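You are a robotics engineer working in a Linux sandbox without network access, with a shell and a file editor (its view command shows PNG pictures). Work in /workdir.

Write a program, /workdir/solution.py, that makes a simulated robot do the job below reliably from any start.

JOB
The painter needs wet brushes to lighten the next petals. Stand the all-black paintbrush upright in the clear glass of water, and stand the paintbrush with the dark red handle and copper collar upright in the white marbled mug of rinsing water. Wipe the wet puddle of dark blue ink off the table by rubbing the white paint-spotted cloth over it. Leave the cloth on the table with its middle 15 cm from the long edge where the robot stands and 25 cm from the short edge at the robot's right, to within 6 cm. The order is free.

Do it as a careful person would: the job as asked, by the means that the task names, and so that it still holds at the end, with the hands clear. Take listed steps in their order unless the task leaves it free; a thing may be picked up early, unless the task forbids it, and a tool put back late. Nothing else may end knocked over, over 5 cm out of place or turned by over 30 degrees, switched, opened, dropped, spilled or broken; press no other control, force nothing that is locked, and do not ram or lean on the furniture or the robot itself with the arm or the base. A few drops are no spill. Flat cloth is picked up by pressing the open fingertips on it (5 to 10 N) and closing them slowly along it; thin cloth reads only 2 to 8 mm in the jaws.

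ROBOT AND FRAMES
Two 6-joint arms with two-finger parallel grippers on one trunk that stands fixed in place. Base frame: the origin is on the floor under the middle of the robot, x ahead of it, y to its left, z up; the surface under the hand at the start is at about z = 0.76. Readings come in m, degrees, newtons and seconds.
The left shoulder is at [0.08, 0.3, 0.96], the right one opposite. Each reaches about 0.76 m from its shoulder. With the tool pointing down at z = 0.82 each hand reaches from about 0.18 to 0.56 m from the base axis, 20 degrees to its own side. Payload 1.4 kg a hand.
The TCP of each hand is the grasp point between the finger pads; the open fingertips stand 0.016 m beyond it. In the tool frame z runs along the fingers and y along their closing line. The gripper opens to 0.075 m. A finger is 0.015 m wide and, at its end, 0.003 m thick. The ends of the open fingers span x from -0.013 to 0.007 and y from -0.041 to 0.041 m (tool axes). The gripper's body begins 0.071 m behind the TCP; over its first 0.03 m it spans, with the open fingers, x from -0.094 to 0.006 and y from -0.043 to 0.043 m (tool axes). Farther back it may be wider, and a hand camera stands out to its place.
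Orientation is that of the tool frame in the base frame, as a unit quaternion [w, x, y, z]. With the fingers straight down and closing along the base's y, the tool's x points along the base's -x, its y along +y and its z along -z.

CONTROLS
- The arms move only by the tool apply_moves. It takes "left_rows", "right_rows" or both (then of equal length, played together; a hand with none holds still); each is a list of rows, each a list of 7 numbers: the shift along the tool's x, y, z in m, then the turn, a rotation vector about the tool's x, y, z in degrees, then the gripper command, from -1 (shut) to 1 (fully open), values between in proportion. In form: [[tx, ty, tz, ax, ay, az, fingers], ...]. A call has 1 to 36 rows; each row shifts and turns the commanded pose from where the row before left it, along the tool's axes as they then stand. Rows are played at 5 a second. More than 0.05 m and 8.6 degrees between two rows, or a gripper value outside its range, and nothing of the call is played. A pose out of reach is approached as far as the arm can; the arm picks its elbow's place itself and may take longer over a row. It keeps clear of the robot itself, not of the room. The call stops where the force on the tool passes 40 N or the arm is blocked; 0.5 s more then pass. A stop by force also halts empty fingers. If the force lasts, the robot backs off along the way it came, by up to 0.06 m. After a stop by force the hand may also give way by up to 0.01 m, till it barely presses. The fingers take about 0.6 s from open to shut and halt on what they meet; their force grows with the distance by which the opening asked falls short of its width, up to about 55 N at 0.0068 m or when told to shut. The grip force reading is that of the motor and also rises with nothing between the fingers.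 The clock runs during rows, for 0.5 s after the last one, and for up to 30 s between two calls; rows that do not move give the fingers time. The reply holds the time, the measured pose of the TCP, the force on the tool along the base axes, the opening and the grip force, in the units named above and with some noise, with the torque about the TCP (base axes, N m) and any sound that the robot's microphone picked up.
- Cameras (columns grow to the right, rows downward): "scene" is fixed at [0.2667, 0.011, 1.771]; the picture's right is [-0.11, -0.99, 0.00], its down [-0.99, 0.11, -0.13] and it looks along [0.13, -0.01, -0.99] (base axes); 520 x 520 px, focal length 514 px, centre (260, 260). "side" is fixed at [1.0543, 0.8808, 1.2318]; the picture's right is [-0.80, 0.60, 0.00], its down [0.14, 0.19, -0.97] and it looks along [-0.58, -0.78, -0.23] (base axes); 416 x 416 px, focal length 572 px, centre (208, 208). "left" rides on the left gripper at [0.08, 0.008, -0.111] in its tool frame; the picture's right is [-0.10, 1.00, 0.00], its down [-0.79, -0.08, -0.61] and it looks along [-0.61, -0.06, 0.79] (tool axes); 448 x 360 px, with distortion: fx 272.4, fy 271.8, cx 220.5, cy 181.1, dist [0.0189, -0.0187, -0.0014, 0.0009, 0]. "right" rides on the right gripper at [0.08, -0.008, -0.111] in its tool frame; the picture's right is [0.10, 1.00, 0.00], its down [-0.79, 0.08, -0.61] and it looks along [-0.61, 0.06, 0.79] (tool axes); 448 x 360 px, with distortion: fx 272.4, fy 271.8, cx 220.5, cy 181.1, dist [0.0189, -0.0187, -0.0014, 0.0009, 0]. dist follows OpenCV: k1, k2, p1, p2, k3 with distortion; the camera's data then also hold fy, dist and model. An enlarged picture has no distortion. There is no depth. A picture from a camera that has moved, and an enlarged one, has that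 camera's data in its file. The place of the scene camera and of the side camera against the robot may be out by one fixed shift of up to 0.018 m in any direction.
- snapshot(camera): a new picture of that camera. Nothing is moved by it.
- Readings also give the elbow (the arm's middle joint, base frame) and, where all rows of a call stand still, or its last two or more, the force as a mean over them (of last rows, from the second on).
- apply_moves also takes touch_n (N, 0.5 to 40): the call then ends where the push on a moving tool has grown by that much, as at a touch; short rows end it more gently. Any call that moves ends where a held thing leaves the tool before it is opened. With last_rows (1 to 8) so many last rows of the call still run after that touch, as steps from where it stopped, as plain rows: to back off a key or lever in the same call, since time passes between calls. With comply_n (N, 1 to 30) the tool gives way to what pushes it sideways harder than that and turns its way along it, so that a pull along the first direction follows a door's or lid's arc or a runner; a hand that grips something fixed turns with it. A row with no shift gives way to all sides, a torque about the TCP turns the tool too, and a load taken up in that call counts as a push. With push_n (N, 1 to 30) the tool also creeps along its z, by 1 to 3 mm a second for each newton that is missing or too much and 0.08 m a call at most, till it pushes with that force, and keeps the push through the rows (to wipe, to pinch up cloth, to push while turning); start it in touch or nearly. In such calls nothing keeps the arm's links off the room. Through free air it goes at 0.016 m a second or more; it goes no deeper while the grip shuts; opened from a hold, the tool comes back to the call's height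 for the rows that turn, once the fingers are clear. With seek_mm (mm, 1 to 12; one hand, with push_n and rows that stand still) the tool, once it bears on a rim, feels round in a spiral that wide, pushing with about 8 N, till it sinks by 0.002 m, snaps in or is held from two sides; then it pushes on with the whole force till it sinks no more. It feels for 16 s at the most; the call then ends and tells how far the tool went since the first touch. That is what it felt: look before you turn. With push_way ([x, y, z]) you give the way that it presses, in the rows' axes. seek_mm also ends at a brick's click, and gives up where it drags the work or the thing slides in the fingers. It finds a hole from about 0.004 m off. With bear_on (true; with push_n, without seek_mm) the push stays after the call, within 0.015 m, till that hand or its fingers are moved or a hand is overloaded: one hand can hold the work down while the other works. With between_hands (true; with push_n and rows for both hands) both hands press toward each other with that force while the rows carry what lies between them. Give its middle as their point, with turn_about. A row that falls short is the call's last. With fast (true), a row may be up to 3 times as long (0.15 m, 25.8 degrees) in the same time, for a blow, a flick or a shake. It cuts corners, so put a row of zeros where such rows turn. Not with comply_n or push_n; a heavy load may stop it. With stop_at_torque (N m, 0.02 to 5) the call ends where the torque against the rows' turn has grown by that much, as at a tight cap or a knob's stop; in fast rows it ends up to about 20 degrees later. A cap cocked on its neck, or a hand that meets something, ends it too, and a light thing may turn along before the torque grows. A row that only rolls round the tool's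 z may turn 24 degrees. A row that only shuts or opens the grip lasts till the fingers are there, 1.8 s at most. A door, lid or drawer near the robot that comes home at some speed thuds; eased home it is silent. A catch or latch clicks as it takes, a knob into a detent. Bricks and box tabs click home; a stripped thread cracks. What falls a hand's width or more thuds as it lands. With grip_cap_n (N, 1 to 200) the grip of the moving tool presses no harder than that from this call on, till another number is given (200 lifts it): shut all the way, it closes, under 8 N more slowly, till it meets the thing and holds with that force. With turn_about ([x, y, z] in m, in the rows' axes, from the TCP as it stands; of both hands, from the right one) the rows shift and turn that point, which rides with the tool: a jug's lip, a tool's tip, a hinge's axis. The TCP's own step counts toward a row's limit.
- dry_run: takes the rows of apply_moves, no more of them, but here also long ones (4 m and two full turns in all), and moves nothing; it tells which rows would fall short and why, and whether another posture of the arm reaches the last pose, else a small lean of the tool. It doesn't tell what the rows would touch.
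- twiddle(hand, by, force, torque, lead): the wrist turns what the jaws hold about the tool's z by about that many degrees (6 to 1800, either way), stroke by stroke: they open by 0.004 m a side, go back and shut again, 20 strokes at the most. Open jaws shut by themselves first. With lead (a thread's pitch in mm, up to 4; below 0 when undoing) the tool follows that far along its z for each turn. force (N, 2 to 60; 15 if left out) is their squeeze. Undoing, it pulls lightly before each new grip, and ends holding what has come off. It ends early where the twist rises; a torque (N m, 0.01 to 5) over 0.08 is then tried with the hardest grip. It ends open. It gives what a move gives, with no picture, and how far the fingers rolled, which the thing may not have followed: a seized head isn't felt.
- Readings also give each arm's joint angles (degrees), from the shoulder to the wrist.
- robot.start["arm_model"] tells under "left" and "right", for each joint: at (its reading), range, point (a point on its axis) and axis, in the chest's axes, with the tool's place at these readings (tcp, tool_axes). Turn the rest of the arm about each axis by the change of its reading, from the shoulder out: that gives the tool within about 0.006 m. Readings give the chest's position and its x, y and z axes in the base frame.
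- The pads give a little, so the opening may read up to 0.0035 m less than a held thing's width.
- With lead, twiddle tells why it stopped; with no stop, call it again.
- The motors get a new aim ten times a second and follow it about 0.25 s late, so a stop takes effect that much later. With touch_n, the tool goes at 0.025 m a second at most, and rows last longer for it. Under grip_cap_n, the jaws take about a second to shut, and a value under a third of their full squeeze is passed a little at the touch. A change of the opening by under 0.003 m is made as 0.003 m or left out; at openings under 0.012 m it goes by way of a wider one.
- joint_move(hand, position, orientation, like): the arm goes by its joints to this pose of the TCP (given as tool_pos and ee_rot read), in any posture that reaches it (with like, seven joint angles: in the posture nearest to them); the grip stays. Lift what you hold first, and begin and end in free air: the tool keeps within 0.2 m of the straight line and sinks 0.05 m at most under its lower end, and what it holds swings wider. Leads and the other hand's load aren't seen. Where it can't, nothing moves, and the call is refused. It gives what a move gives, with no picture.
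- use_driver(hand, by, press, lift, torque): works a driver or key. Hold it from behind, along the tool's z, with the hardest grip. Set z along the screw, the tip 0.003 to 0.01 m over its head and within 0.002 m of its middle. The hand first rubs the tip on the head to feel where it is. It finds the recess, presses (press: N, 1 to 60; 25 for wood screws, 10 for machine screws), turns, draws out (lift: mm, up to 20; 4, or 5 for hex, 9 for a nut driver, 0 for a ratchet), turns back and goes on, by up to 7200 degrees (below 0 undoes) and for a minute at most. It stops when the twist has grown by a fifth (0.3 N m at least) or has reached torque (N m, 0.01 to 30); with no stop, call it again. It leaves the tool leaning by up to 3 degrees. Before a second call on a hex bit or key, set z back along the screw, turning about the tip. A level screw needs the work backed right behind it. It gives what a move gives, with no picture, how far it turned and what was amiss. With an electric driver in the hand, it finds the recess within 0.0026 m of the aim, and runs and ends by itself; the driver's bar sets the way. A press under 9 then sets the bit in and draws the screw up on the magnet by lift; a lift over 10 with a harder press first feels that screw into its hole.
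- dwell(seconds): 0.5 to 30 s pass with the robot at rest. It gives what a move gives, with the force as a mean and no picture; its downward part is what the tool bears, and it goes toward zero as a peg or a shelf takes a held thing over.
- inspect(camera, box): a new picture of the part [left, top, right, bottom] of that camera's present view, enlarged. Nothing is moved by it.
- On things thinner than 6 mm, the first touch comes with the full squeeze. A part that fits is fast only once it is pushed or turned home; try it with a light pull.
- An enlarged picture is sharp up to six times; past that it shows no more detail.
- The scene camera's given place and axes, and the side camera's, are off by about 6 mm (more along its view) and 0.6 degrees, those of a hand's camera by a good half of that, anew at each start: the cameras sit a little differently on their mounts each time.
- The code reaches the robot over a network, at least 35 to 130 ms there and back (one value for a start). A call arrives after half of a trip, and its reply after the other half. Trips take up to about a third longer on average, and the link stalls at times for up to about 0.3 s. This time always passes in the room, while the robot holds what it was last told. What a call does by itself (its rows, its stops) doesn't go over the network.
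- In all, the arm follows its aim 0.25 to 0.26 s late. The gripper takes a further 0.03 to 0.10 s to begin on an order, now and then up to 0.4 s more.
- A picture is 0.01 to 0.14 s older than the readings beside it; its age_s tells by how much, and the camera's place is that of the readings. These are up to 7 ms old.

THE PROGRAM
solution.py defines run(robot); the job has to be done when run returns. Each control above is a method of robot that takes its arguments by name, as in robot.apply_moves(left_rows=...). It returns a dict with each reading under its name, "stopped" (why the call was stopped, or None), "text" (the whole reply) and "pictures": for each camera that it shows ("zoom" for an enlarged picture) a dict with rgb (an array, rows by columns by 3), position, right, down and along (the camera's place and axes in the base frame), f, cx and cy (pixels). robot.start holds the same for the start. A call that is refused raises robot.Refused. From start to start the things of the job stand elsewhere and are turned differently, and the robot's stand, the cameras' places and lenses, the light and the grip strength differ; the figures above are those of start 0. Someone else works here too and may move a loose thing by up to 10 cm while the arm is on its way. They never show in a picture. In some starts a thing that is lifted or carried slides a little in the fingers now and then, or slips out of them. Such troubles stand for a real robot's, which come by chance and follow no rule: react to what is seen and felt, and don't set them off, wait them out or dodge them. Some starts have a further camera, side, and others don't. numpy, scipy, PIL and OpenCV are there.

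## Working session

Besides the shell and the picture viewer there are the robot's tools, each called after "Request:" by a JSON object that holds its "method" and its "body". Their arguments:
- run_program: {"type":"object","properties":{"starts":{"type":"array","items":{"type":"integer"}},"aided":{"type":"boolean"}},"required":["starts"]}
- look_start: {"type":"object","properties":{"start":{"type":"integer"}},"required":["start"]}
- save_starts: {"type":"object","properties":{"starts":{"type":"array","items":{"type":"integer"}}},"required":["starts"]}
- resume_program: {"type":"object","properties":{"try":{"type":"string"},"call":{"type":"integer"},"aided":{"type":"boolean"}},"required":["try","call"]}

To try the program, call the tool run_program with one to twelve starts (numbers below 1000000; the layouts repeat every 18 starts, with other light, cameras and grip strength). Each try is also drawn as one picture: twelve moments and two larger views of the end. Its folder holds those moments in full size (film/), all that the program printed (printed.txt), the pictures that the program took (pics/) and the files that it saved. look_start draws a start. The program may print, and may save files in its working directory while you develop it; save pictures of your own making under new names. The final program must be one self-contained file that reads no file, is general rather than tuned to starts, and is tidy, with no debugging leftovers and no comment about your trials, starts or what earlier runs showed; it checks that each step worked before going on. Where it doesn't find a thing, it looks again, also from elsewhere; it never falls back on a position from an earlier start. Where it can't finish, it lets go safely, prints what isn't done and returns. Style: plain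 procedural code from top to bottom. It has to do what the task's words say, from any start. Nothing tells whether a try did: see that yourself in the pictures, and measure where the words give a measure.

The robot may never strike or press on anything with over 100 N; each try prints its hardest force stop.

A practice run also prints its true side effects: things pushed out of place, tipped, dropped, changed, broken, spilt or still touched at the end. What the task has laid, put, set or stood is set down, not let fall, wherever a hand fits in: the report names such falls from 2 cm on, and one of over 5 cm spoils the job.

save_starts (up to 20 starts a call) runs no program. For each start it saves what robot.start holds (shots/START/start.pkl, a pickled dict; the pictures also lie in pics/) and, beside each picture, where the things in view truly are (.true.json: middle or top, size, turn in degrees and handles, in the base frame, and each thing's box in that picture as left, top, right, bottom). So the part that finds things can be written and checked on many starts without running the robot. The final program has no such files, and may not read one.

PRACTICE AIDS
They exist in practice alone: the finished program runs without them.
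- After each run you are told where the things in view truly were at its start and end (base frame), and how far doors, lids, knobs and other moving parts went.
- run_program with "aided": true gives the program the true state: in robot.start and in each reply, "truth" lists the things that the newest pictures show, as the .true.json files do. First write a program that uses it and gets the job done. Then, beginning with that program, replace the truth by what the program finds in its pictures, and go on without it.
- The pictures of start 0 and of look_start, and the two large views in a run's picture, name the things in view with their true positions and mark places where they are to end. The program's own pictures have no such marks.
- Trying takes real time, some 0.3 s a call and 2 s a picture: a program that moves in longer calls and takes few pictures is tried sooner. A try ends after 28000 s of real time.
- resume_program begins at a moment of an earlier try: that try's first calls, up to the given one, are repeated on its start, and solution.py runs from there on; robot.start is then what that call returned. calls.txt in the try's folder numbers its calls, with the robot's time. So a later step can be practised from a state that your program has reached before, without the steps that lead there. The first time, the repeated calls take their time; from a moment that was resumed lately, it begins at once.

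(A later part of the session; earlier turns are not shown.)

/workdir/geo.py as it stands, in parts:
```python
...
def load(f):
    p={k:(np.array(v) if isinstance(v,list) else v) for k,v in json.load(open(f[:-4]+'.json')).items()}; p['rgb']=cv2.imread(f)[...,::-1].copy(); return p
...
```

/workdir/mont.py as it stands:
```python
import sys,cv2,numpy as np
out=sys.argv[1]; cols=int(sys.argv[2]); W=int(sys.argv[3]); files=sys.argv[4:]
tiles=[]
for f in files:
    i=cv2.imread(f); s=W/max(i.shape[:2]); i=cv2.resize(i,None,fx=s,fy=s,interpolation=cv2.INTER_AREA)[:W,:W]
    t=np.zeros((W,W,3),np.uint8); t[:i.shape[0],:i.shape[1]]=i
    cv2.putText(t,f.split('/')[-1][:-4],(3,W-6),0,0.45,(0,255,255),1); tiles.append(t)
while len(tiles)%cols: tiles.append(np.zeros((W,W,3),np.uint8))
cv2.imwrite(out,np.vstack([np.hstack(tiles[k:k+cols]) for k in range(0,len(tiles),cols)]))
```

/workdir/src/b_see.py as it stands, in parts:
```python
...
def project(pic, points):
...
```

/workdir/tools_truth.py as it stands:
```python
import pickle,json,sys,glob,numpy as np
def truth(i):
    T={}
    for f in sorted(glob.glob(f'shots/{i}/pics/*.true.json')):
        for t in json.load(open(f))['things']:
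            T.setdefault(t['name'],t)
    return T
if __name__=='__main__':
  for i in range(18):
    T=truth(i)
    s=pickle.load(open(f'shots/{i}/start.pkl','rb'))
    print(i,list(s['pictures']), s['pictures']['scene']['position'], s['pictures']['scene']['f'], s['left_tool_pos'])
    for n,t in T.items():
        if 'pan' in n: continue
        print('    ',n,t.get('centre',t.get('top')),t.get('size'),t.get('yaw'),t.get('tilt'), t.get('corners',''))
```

View /workdir/tmp/m.png

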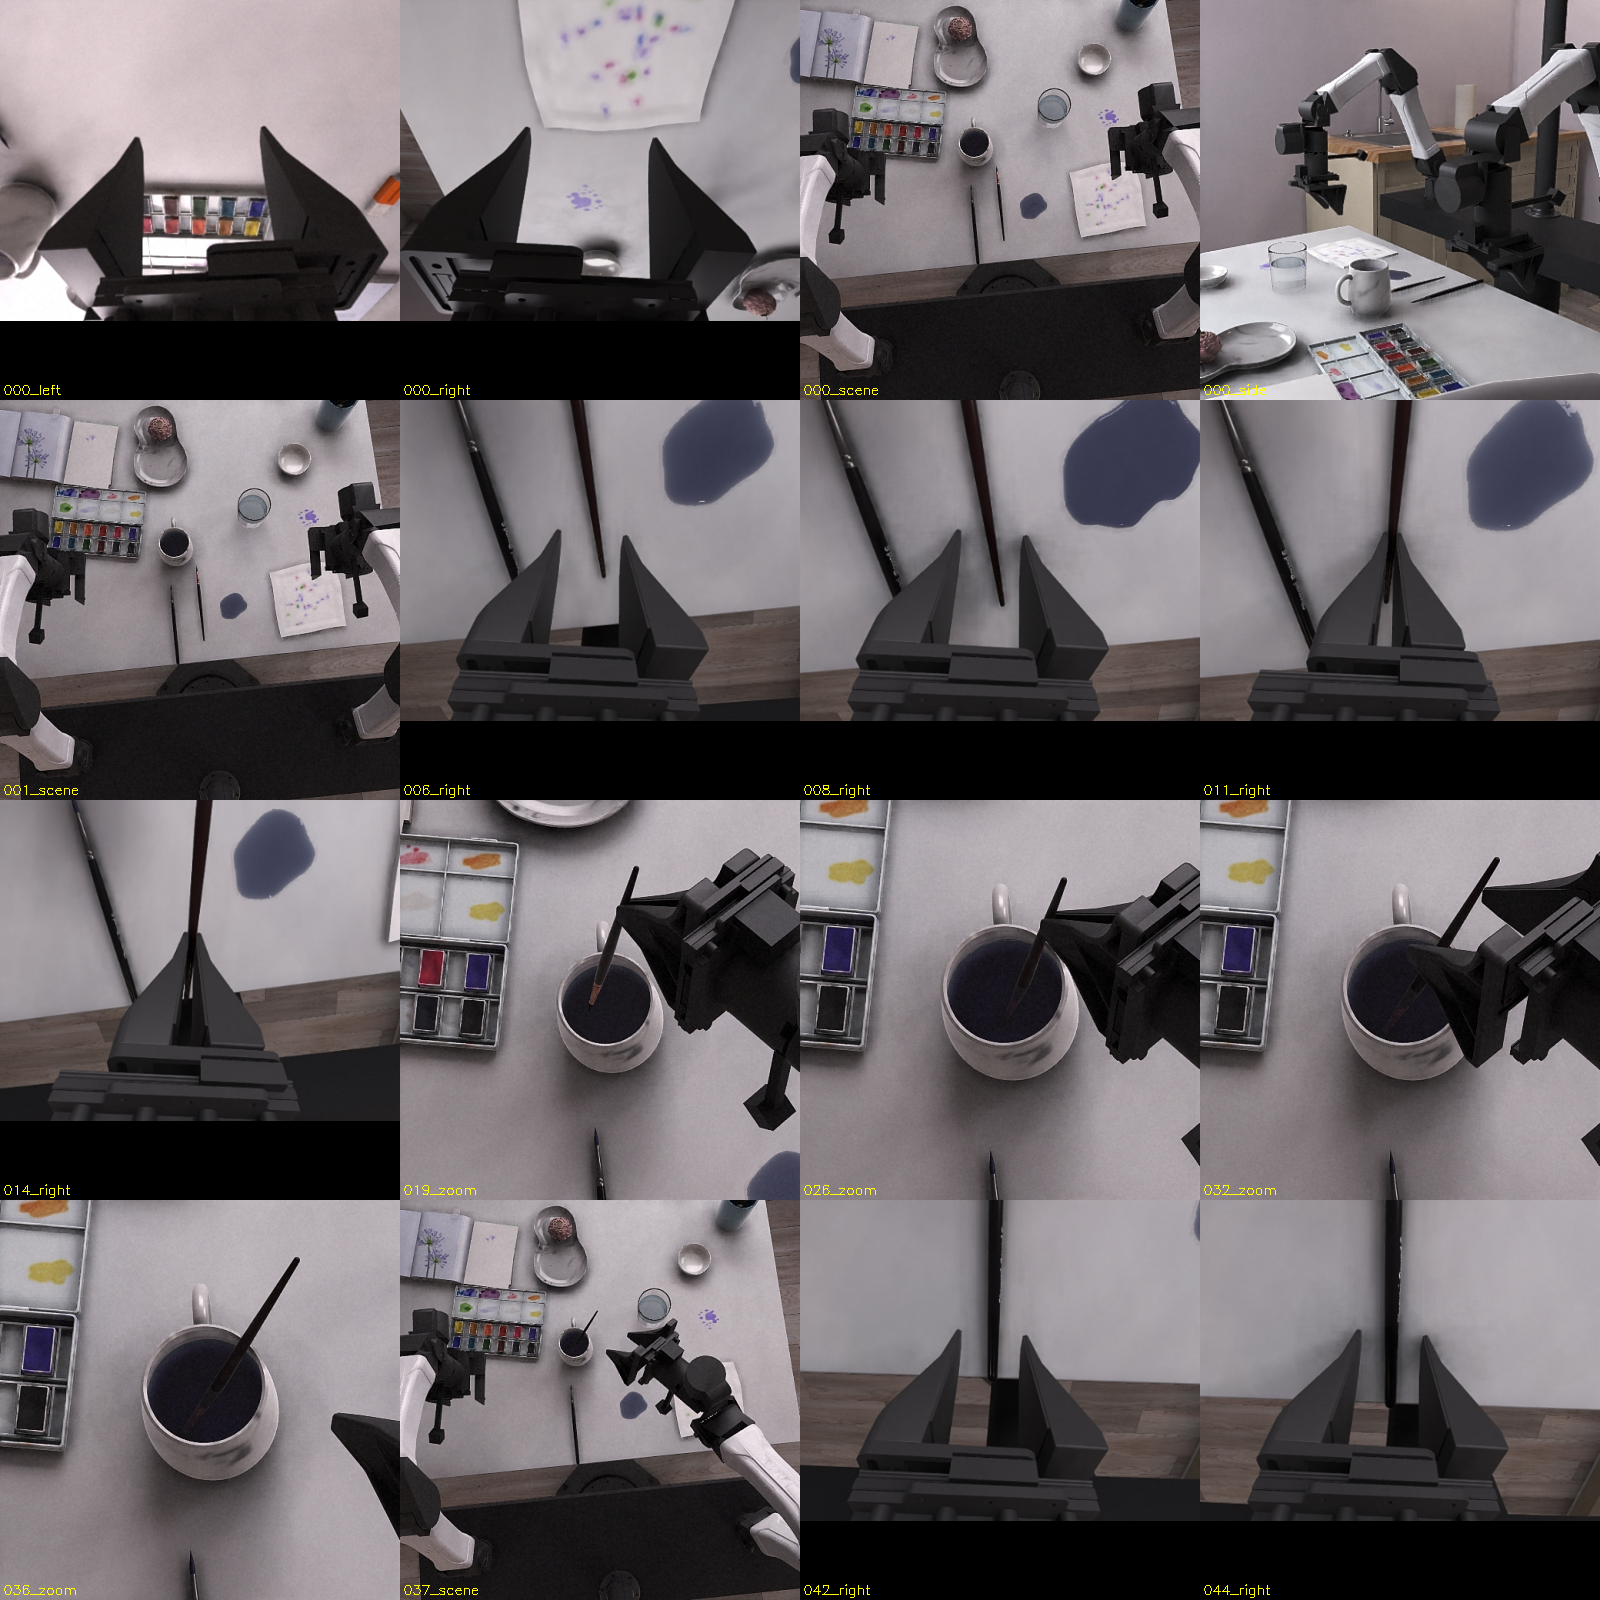

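View /workdir/runs/005_start0/film.png

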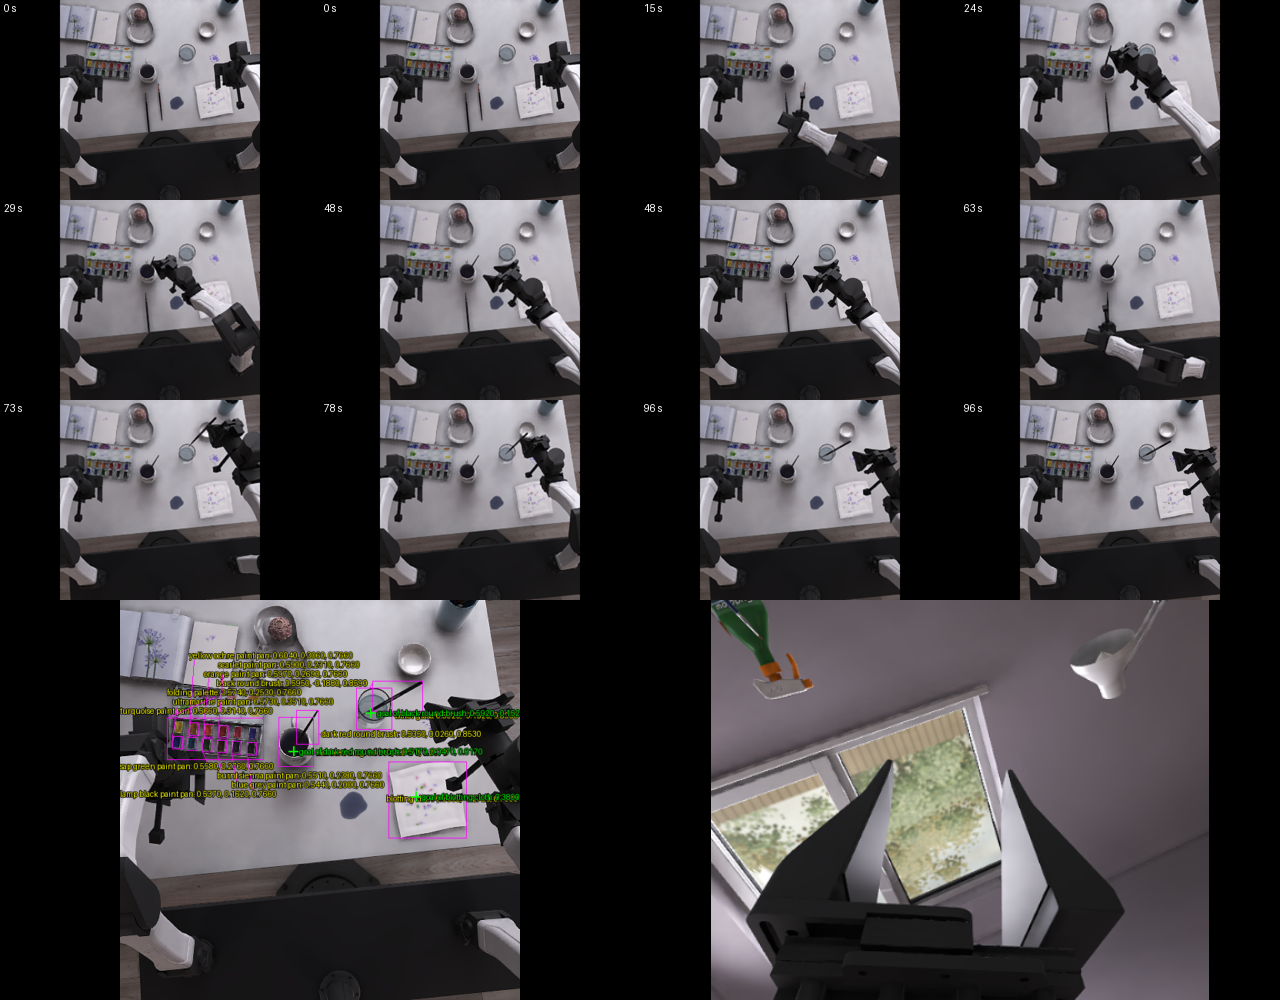

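```bash
cd /workdir && cat exp2.py; cut -c1-200 runs/004_start1/printed.txt | head -50; python3 mont.py tmp/m.png 4 380 runs/004_start1/pics/0{02_right,08_right,09_zoom,11_right,12_zoom,15_zoom,20_zoom,21_zoom,25_zoom,26_zoom,33_zoom,34_zoom}.png
python3 - <<'E'
import pickle,os
exec(open('src/a_head.py').read()+open('src/b_see.py').read())
from tools_truth import truth
out=[]
for i in sorted(int(d) for d in os.listdir('shots')):
    p=pickle.load(open(f'shots/{i}/start.pkl','rb'))['pictures']['scene']; T={**truth(i%18),**truth(i)}
    cl=np.array(T['blotting cloth']['centre'])
    xs=np.arange(0,0.7,0.01)+cl[0]-0.133
    pts=np.stack([xs,0*xs+cl[1]-0.228-0.03,0*xs+.76],1); uv=project(p,pts); n=((uv>0)&(uv<519)).all(1).sum()
    out.append((int(n),i))
print(sorted(out)[:30])
E
```

```text
def sync(hand,P,R):
    q=ik(hand,P,R); r=S['robot'].joint_move(hand=hand,position=list(map(float,P)),orientation=[float(v) for v in np.roll(Rot.from_matrix(R).as_quat(),1)],like=[float(v) for v in np.insert(q,2,0)])
    S['r']=r; S['cmd'][hand]=(P,R); log('sync',hand)
def run(robot):
    init(robot); T=robot.start['truth']; h='right'
    c=np.array(tr('blotting cloth',T)['centre']); ink=c+[-0.005,0.187,0]
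    R=graspR(np.array([0,-1.,0]),0)@np.eye(3)
    R=graspR(np.array([-1.,0,0]),0)
    P=np.array([c[0],c[1],0.776])
    play(h,[(P+0.11*UP,R),(P+0.025*UP,R)],tag='near')
    snap(h)
    play(h,[],still=12,push_n=6,tag='push')
    snap(h); zoom('side',P,0.15)
    z=meas(h)[0][2]
    rows=[[0,0,0,0,0,0,float(g)] for g in np.linspace(1,-1,13)[1:]]+[[0,0,0,0,0,0,-1]]*2
    S['r']=robot.apply_moves(right_rows=rows,push_n=6); S['g'][h]=-1; log('pinch',h)
    snap(h); zoom('side',P,0.15); print(tr('blotting cloth'))
    S['cmd'][h]=meas(h); P=meas(h)[0]
    play(h,[(P+0.02*UP,R)],tag='lift')
    snap(h); zoom('side',P,0.15); print(tr('blotting cloth'))
    Q=np.array([ink[0],ink[1]-0.06,P[2]+0.02])
    play(h,[(Q,R)],tag='to ink',step=0.015)
    snap(h); zoom('side',Q,0.15); print(tr('blotting cloth'))
    play(h,[(Q-0.015*UP,R)],tag='down')
    Q=S['cmd'][h][0]
    play(h,[(Q+[0,0.07,0],R),(Q+[0,-0.08,0],R)],tag='rub',step=0.01,push_n=4)
    snap(h); zoom('side',ink,0.15); zoom('scene',ink,0.15); print(tr('blotting cloth'))
    play(h,[(Q+[0.02,-0.08,0],R),(Q+[0.02,0.07,0],R),(Q+[0.02,-0.08,0],R)],tag='rub',step=0.01,push_n=4)
    snap(h); zoom('side',ink,0.15); zoom('scene',ink,0.15); print(tr('blotting cloth'))
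    P=meas(h)[0]
    play(h,[(S['cmd'][h][0]+0.02*UP,R)],tag='up')
    play(h,[(np.array([c[0],c[1],S['cmd'][h][0][2]]),R)],tag='home',step=0.015)
    play(h,[],grip=1,still=4,tag='open')
    play(h,[(S['cmd'][h][0]+0.15*UP,R)],tag='up')
    sync(h,np.array([0.3,-0.45,1.0]),R)
    zoom('side',ink,0.2); zoom('scene',(ink+c)/2,0.2); print(tr('blotting cloth'))
near: t=1.6 P=[ 0.365  -0.2729  0.8054] err(mm)=[ 2.  -0.9  4.4] rot=[-0.1 -0.8  0.3] F=[0.5, -0.8, 1.8] w=0.0749 gf=0.1 q=[4.6, 27.7, 0.0, 111.9, 39.7, 90.2, 4.3] stop=None []
push: t=4.6 P=[ 0.3655 -0.2727  0.7781] err(mm)=[  2.5  -0.7 -22.9] rot=[-0.1 -0.8  0.2] F=[-0.9, -0.7, 7.3] w=0.0749 gf=0.0 q=[4.6, 31.5, 0.0, 113.6, 34.2, 90.2, 4.4] stop=None []
pinch: t=15.1 P=[ 0.3657 -0.275   0.7767] err(mm)=[  2.7  -3.  -24.3] rot=[-0.7 -0.6  0. ] F=[-1.3, -0.4, 9.7] w=0.0084 gf=22.1 q=[4.5, 31.8, 0.0, 113.4, 34.2, 90.8, 4.5] stop=None []
{'name': 'blotting cloth', 'centre': [0.364, -0.274, 0.767], 'corners': [[0.435, -0.338, 0.767], [0.419, -0.199, 0.763], [0.29, -0.198, 0.763], [0.311, -0.356, 0.763]], 'top_z': 0.787, 'own_corners': 
lift: t=16.0 P=[ 0.3597 -0.274   0.7809] err(mm)=[ -6.    1.  -15.8] rot=[ 0.   1.1 -0.1] F=[-1.2, 0.9, -1.0] w=0.0084 gf=21.8 q=[4.2, 31.6, 0.0, 112.9, 36.7, 89.9, 4.4] stop=None []
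{'name': 'blotting cloth', 'centre': [0.36, -0.273, 0.767], 'corners': [[0.433, -0.333, 0.766], [0.421, -0.201, 0.763], [0.283, -0.198, 0.763], [0.313, -0.357, 0.763]], 'top_z': 0.788, 'own_corners': 
to ink: t=18.5 P=[ 0.3557 -0.1453  0.7861] err(mm)=[ -2.3  -0.3 -10.6] rot=[0.5 0.2 0.1] F=[-4.3, -2.9, 1.7] w=0.0084 gf=21.9 q=[24.3, 34.8, 0.0, 105.6, 39.5, 89.5, 24.2] stop=None []
{'name': 'blotting cloth', 'centre': [0.356, -0.153, 0.768], 'corners': [[0.429, -0.091, 0.763], [0.271, -0.083, 0.763], [0.31, -0.235, 0.763], [0.423, -0.213, 0.766]], 'top_z': 0.79, 'own_corners': [
down: t=19.4 P=[ 0.3559 -0.1447  0.7776] err(mm)=[-2.1  0.3 -4.1] rot=[0.5 0.3 0.1] F=[-2.4, -2.9, 6.6] w=0.0084 gf=21.9 q=[24.3, 36.2, 0.0, 105.6, 38.4, 89.5, 24.3] stop=None []
rub: t=24.4 P=[ 0.3631 -0.2031  0.776 ] err(mm)=[ 5.1 21.9 -5.7] rot=[ 4.7 -0.6 -0.5] F=[4.7, 5.0, 9.2] w=0.008 gf=21.0 q=[13.5, 32.8, 0.0, 112.1, 33.5, 85.6, 14.0] stop=None []
{'name': 'blotting cloth', 'centre': [0.362, -0.2, 0.766], 'corners': [[0.442, -0.254, 0.767], [0.42, -0.124, 0.763], [0.28, -0.13, 0.763], [0.315, -0.285, 0.763]], 'top_z': 0.791, 'own_corners': [[0.
rub: t=31.6 P=[ 0.3831 -0.2036  0.7761] err(mm)=[ 5.1 21.4 -5.6] rot=[ 4.6 -0.6 -0.5] F=[2.3, 3.4, 10.0] w=0.008 gf=20.5 q=[12.8, 36.0, 0.0, 106.3, 36.0, 85.7, 13.3] stop=None []
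{'name': 'blotting cloth', 'centre': [0.381, -0.201, 0.766], 'corners': [[0.462, -0.255, 0.767], [0.436, -0.123, 0.763], [0.297, -0.134, 0.763], [0.333, -0.285, 0.763]], 'top_z': 0.79, 'own_corners': 
up: t=32.6 P=[ 0.3777 -0.2142  0.7785] err(mm)=[ -0.3  10.8 -23.2] rot=[ 2.1  0.5 -0.5] F=[4.0, 2.5, -0.7] w=0.0084 gf=21.3 q=[12.4, 35.6, 0.0, 106.4, 38.0, 87.9, 12.8] stop=None []
home: t=33.9 P=[ 0.3613 -0.2636  0.7781] err(mm)=[ -1.7   8.4 -23.6] rot=[ 1.7  0.7 -0.2] F=[6.2, 2.7, -0.3] w=0.0084 gf=21.3 q=[5.2, 32.0, 0.0, 113.0, 35.6, 88.3, 5.4] stop=None []
open: t=35.7 P=[ 0.3607 -0.2643  0.7803] err(mm)=[ -2.3   7.7 -21.4] rot=[1.6 0.5 0. ] F=[2.1, 1.1, 0.2] w=0.0749 gf=0.0 q=[5.1, 31.4, 0.0, 113.3, 35.6, 88.4, 5.1] stop=None []
up: t=37.3 P=[ 0.36   -0.2697  0.9232] err(mm)=[ -3.    2.3 -28.5] rot=[ 1.1  1.5 -0.1] F=[-0.6, 1.2, -2.1] w=0.0749 gf=0.0 q=[4.4, 18.4, 0.0, 96.3, 66.6, 88.8, 4.6] stop=None []
sync: t=38.4 P=[ 0.3006 -0.4499  0.9952] err(mm)=[ 0.6  0.1 -4.8] rot=[ 0.3  0.6 -0.3] F=[3.1, -1.0, -0.2] w=0.0749 gf=0.0 q=[-27.8, 11.5, 0.0, 88.5, 80.7, 90.1, -27.4] stop=None []
{'name': 'blotting cloth', 'centre': [0.358, -0.271, 0.765], 'corners': [[0.447, -0.335, 0.765], [0.421, -0.186, 0.763], [0.273, -0.189, 0.763], [0.284, -0.356, 0.763]], 'top_z': 0.782, 'own_corners':
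[(0, 1), (0, 8), (0, 17), (0, 27), (0, 37), (0, 54), (0, 10067), (0, 900077), (7, 38), (16, 56), (18, 45), (18, 8065), (19, 26), (23, 40070), (25, 3), (26, 53), (27, 18), (31, 14), (31, 50), (33, 4061), (33, 5062), (34, 41), (34, 46), (41, 7064), (42, 30), (42, 39), (42, 52), (43, 80074), (44, 23), (44, 28)]
```

View /workdir/tmp/m.png

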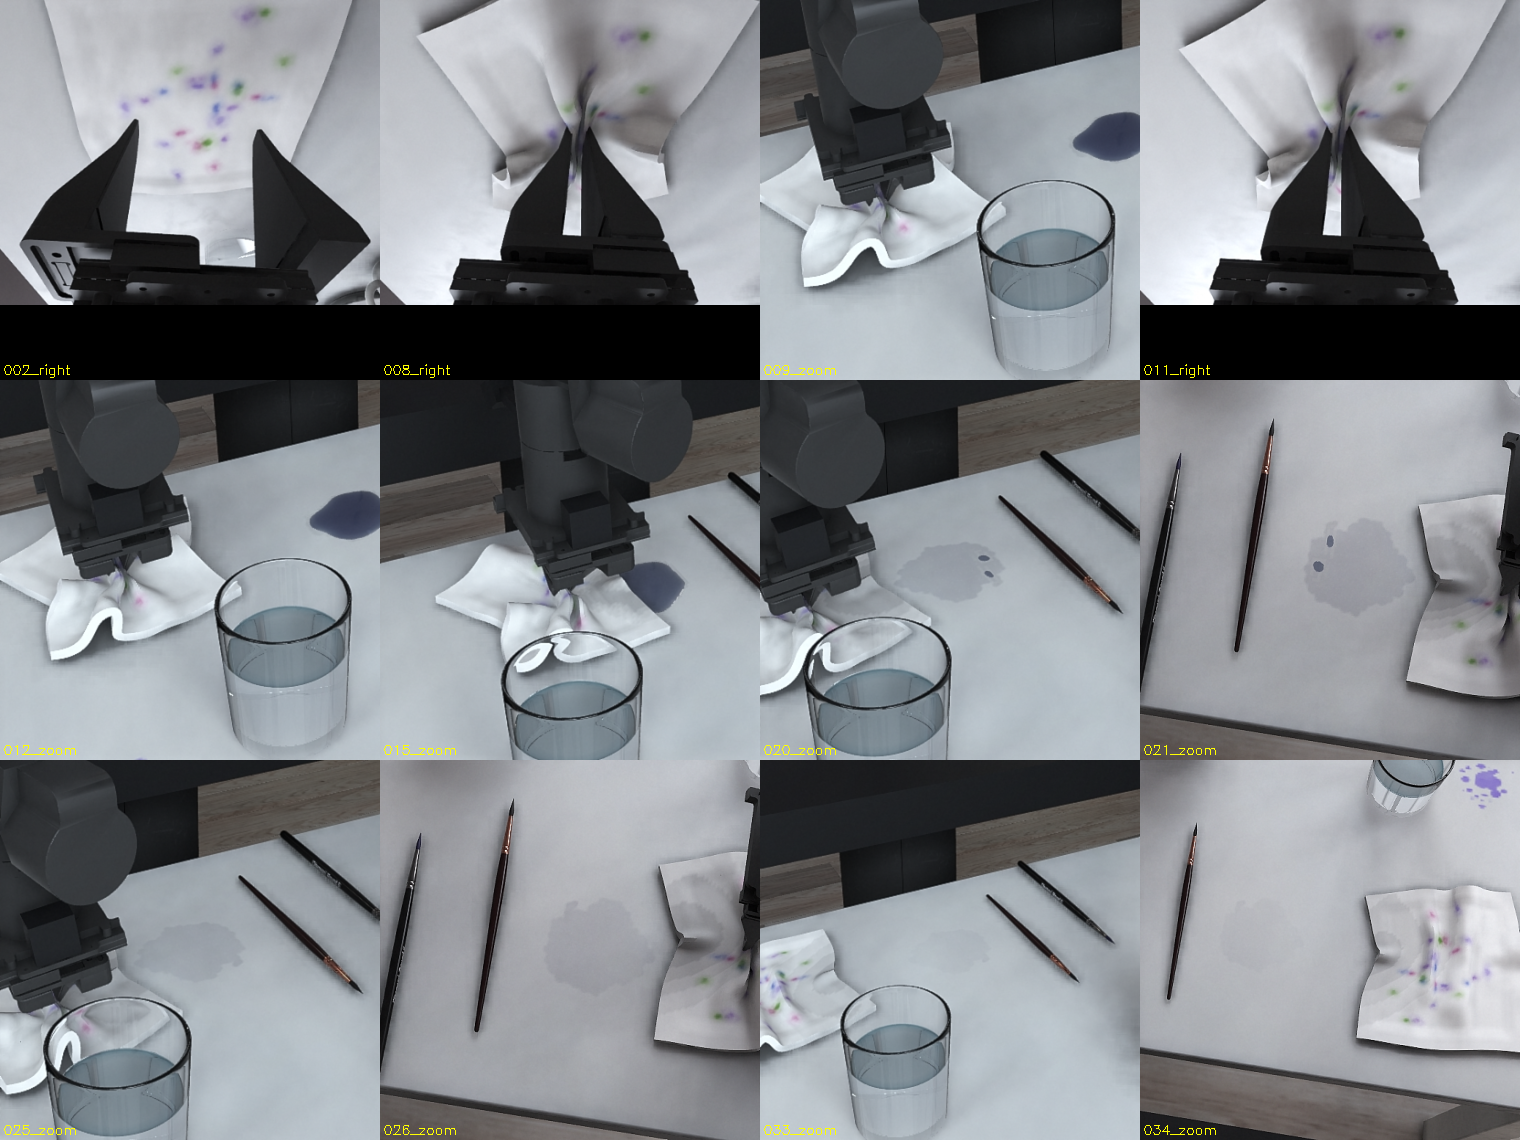

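```bash
cd /workdir && python3 - <<'E'
import pickle,os,numpy as np
c=set()
for i in os.listdir('shots'):
    s=pickle.load(open(f'shots/{i}/start.pkl','rb')); c.add(tuple(np.round(s['chest position'],3)))
print(c); print(s.keys()); print({k:(type(v),np.shape(v)) for k,v in s['pictures']['right'].items()})
E
python3 mont.py tmp/m.png 2 700 shots/30069/pics/000_scene.png shots/60072/pics/000_scene.png shots/10/pics/000_scene.png shots/9066/pics/000_scene.png
```

```text
{(np.float64(-0.0), np.float64(-0.0), np.float64(0.96))}
dict_keys(['stopped', 'text', 'clock', 'left_tool_pos', 'left_ee_rot', 'left_ft_force', 'left_ft_torque', 'left_grip_width', 'left_finger_force', 'left_joint angles', 'left_elbow', 'right_tool_pos', 'right_ee_rot', 'right_ft_force', 'right_ft_torque', 'right_grip_width', 'right_finger_force', 'right_joint angles', 'right_elbow', 'chest position', 'chest axes', 'pictures', 'arm_model'])
{'position': (<class 'numpy.ndarray'>, (3,)), 'right': (<class 'numpy.ndarray'>, (3,)), 'down': (<class 'numpy.ndarray'>, (3,)), 'along': (<class 'numpy.ndarray'>, (3,)), 'f': (<class 'float'>, ()), 'cx': (<class 'float'>, ()), 'cy': (<class 'float'>, ()), 'fy': (<class 'float'>, ()), 'dist': (<class 'numpy.ndarray'>, (5,)), 'model': (<class 'str'>, ()), 'age_s': (<class 'float'>, ()), 'rgb': (<class 'numpy.ndarray'>, (360, 448, 3))}
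```

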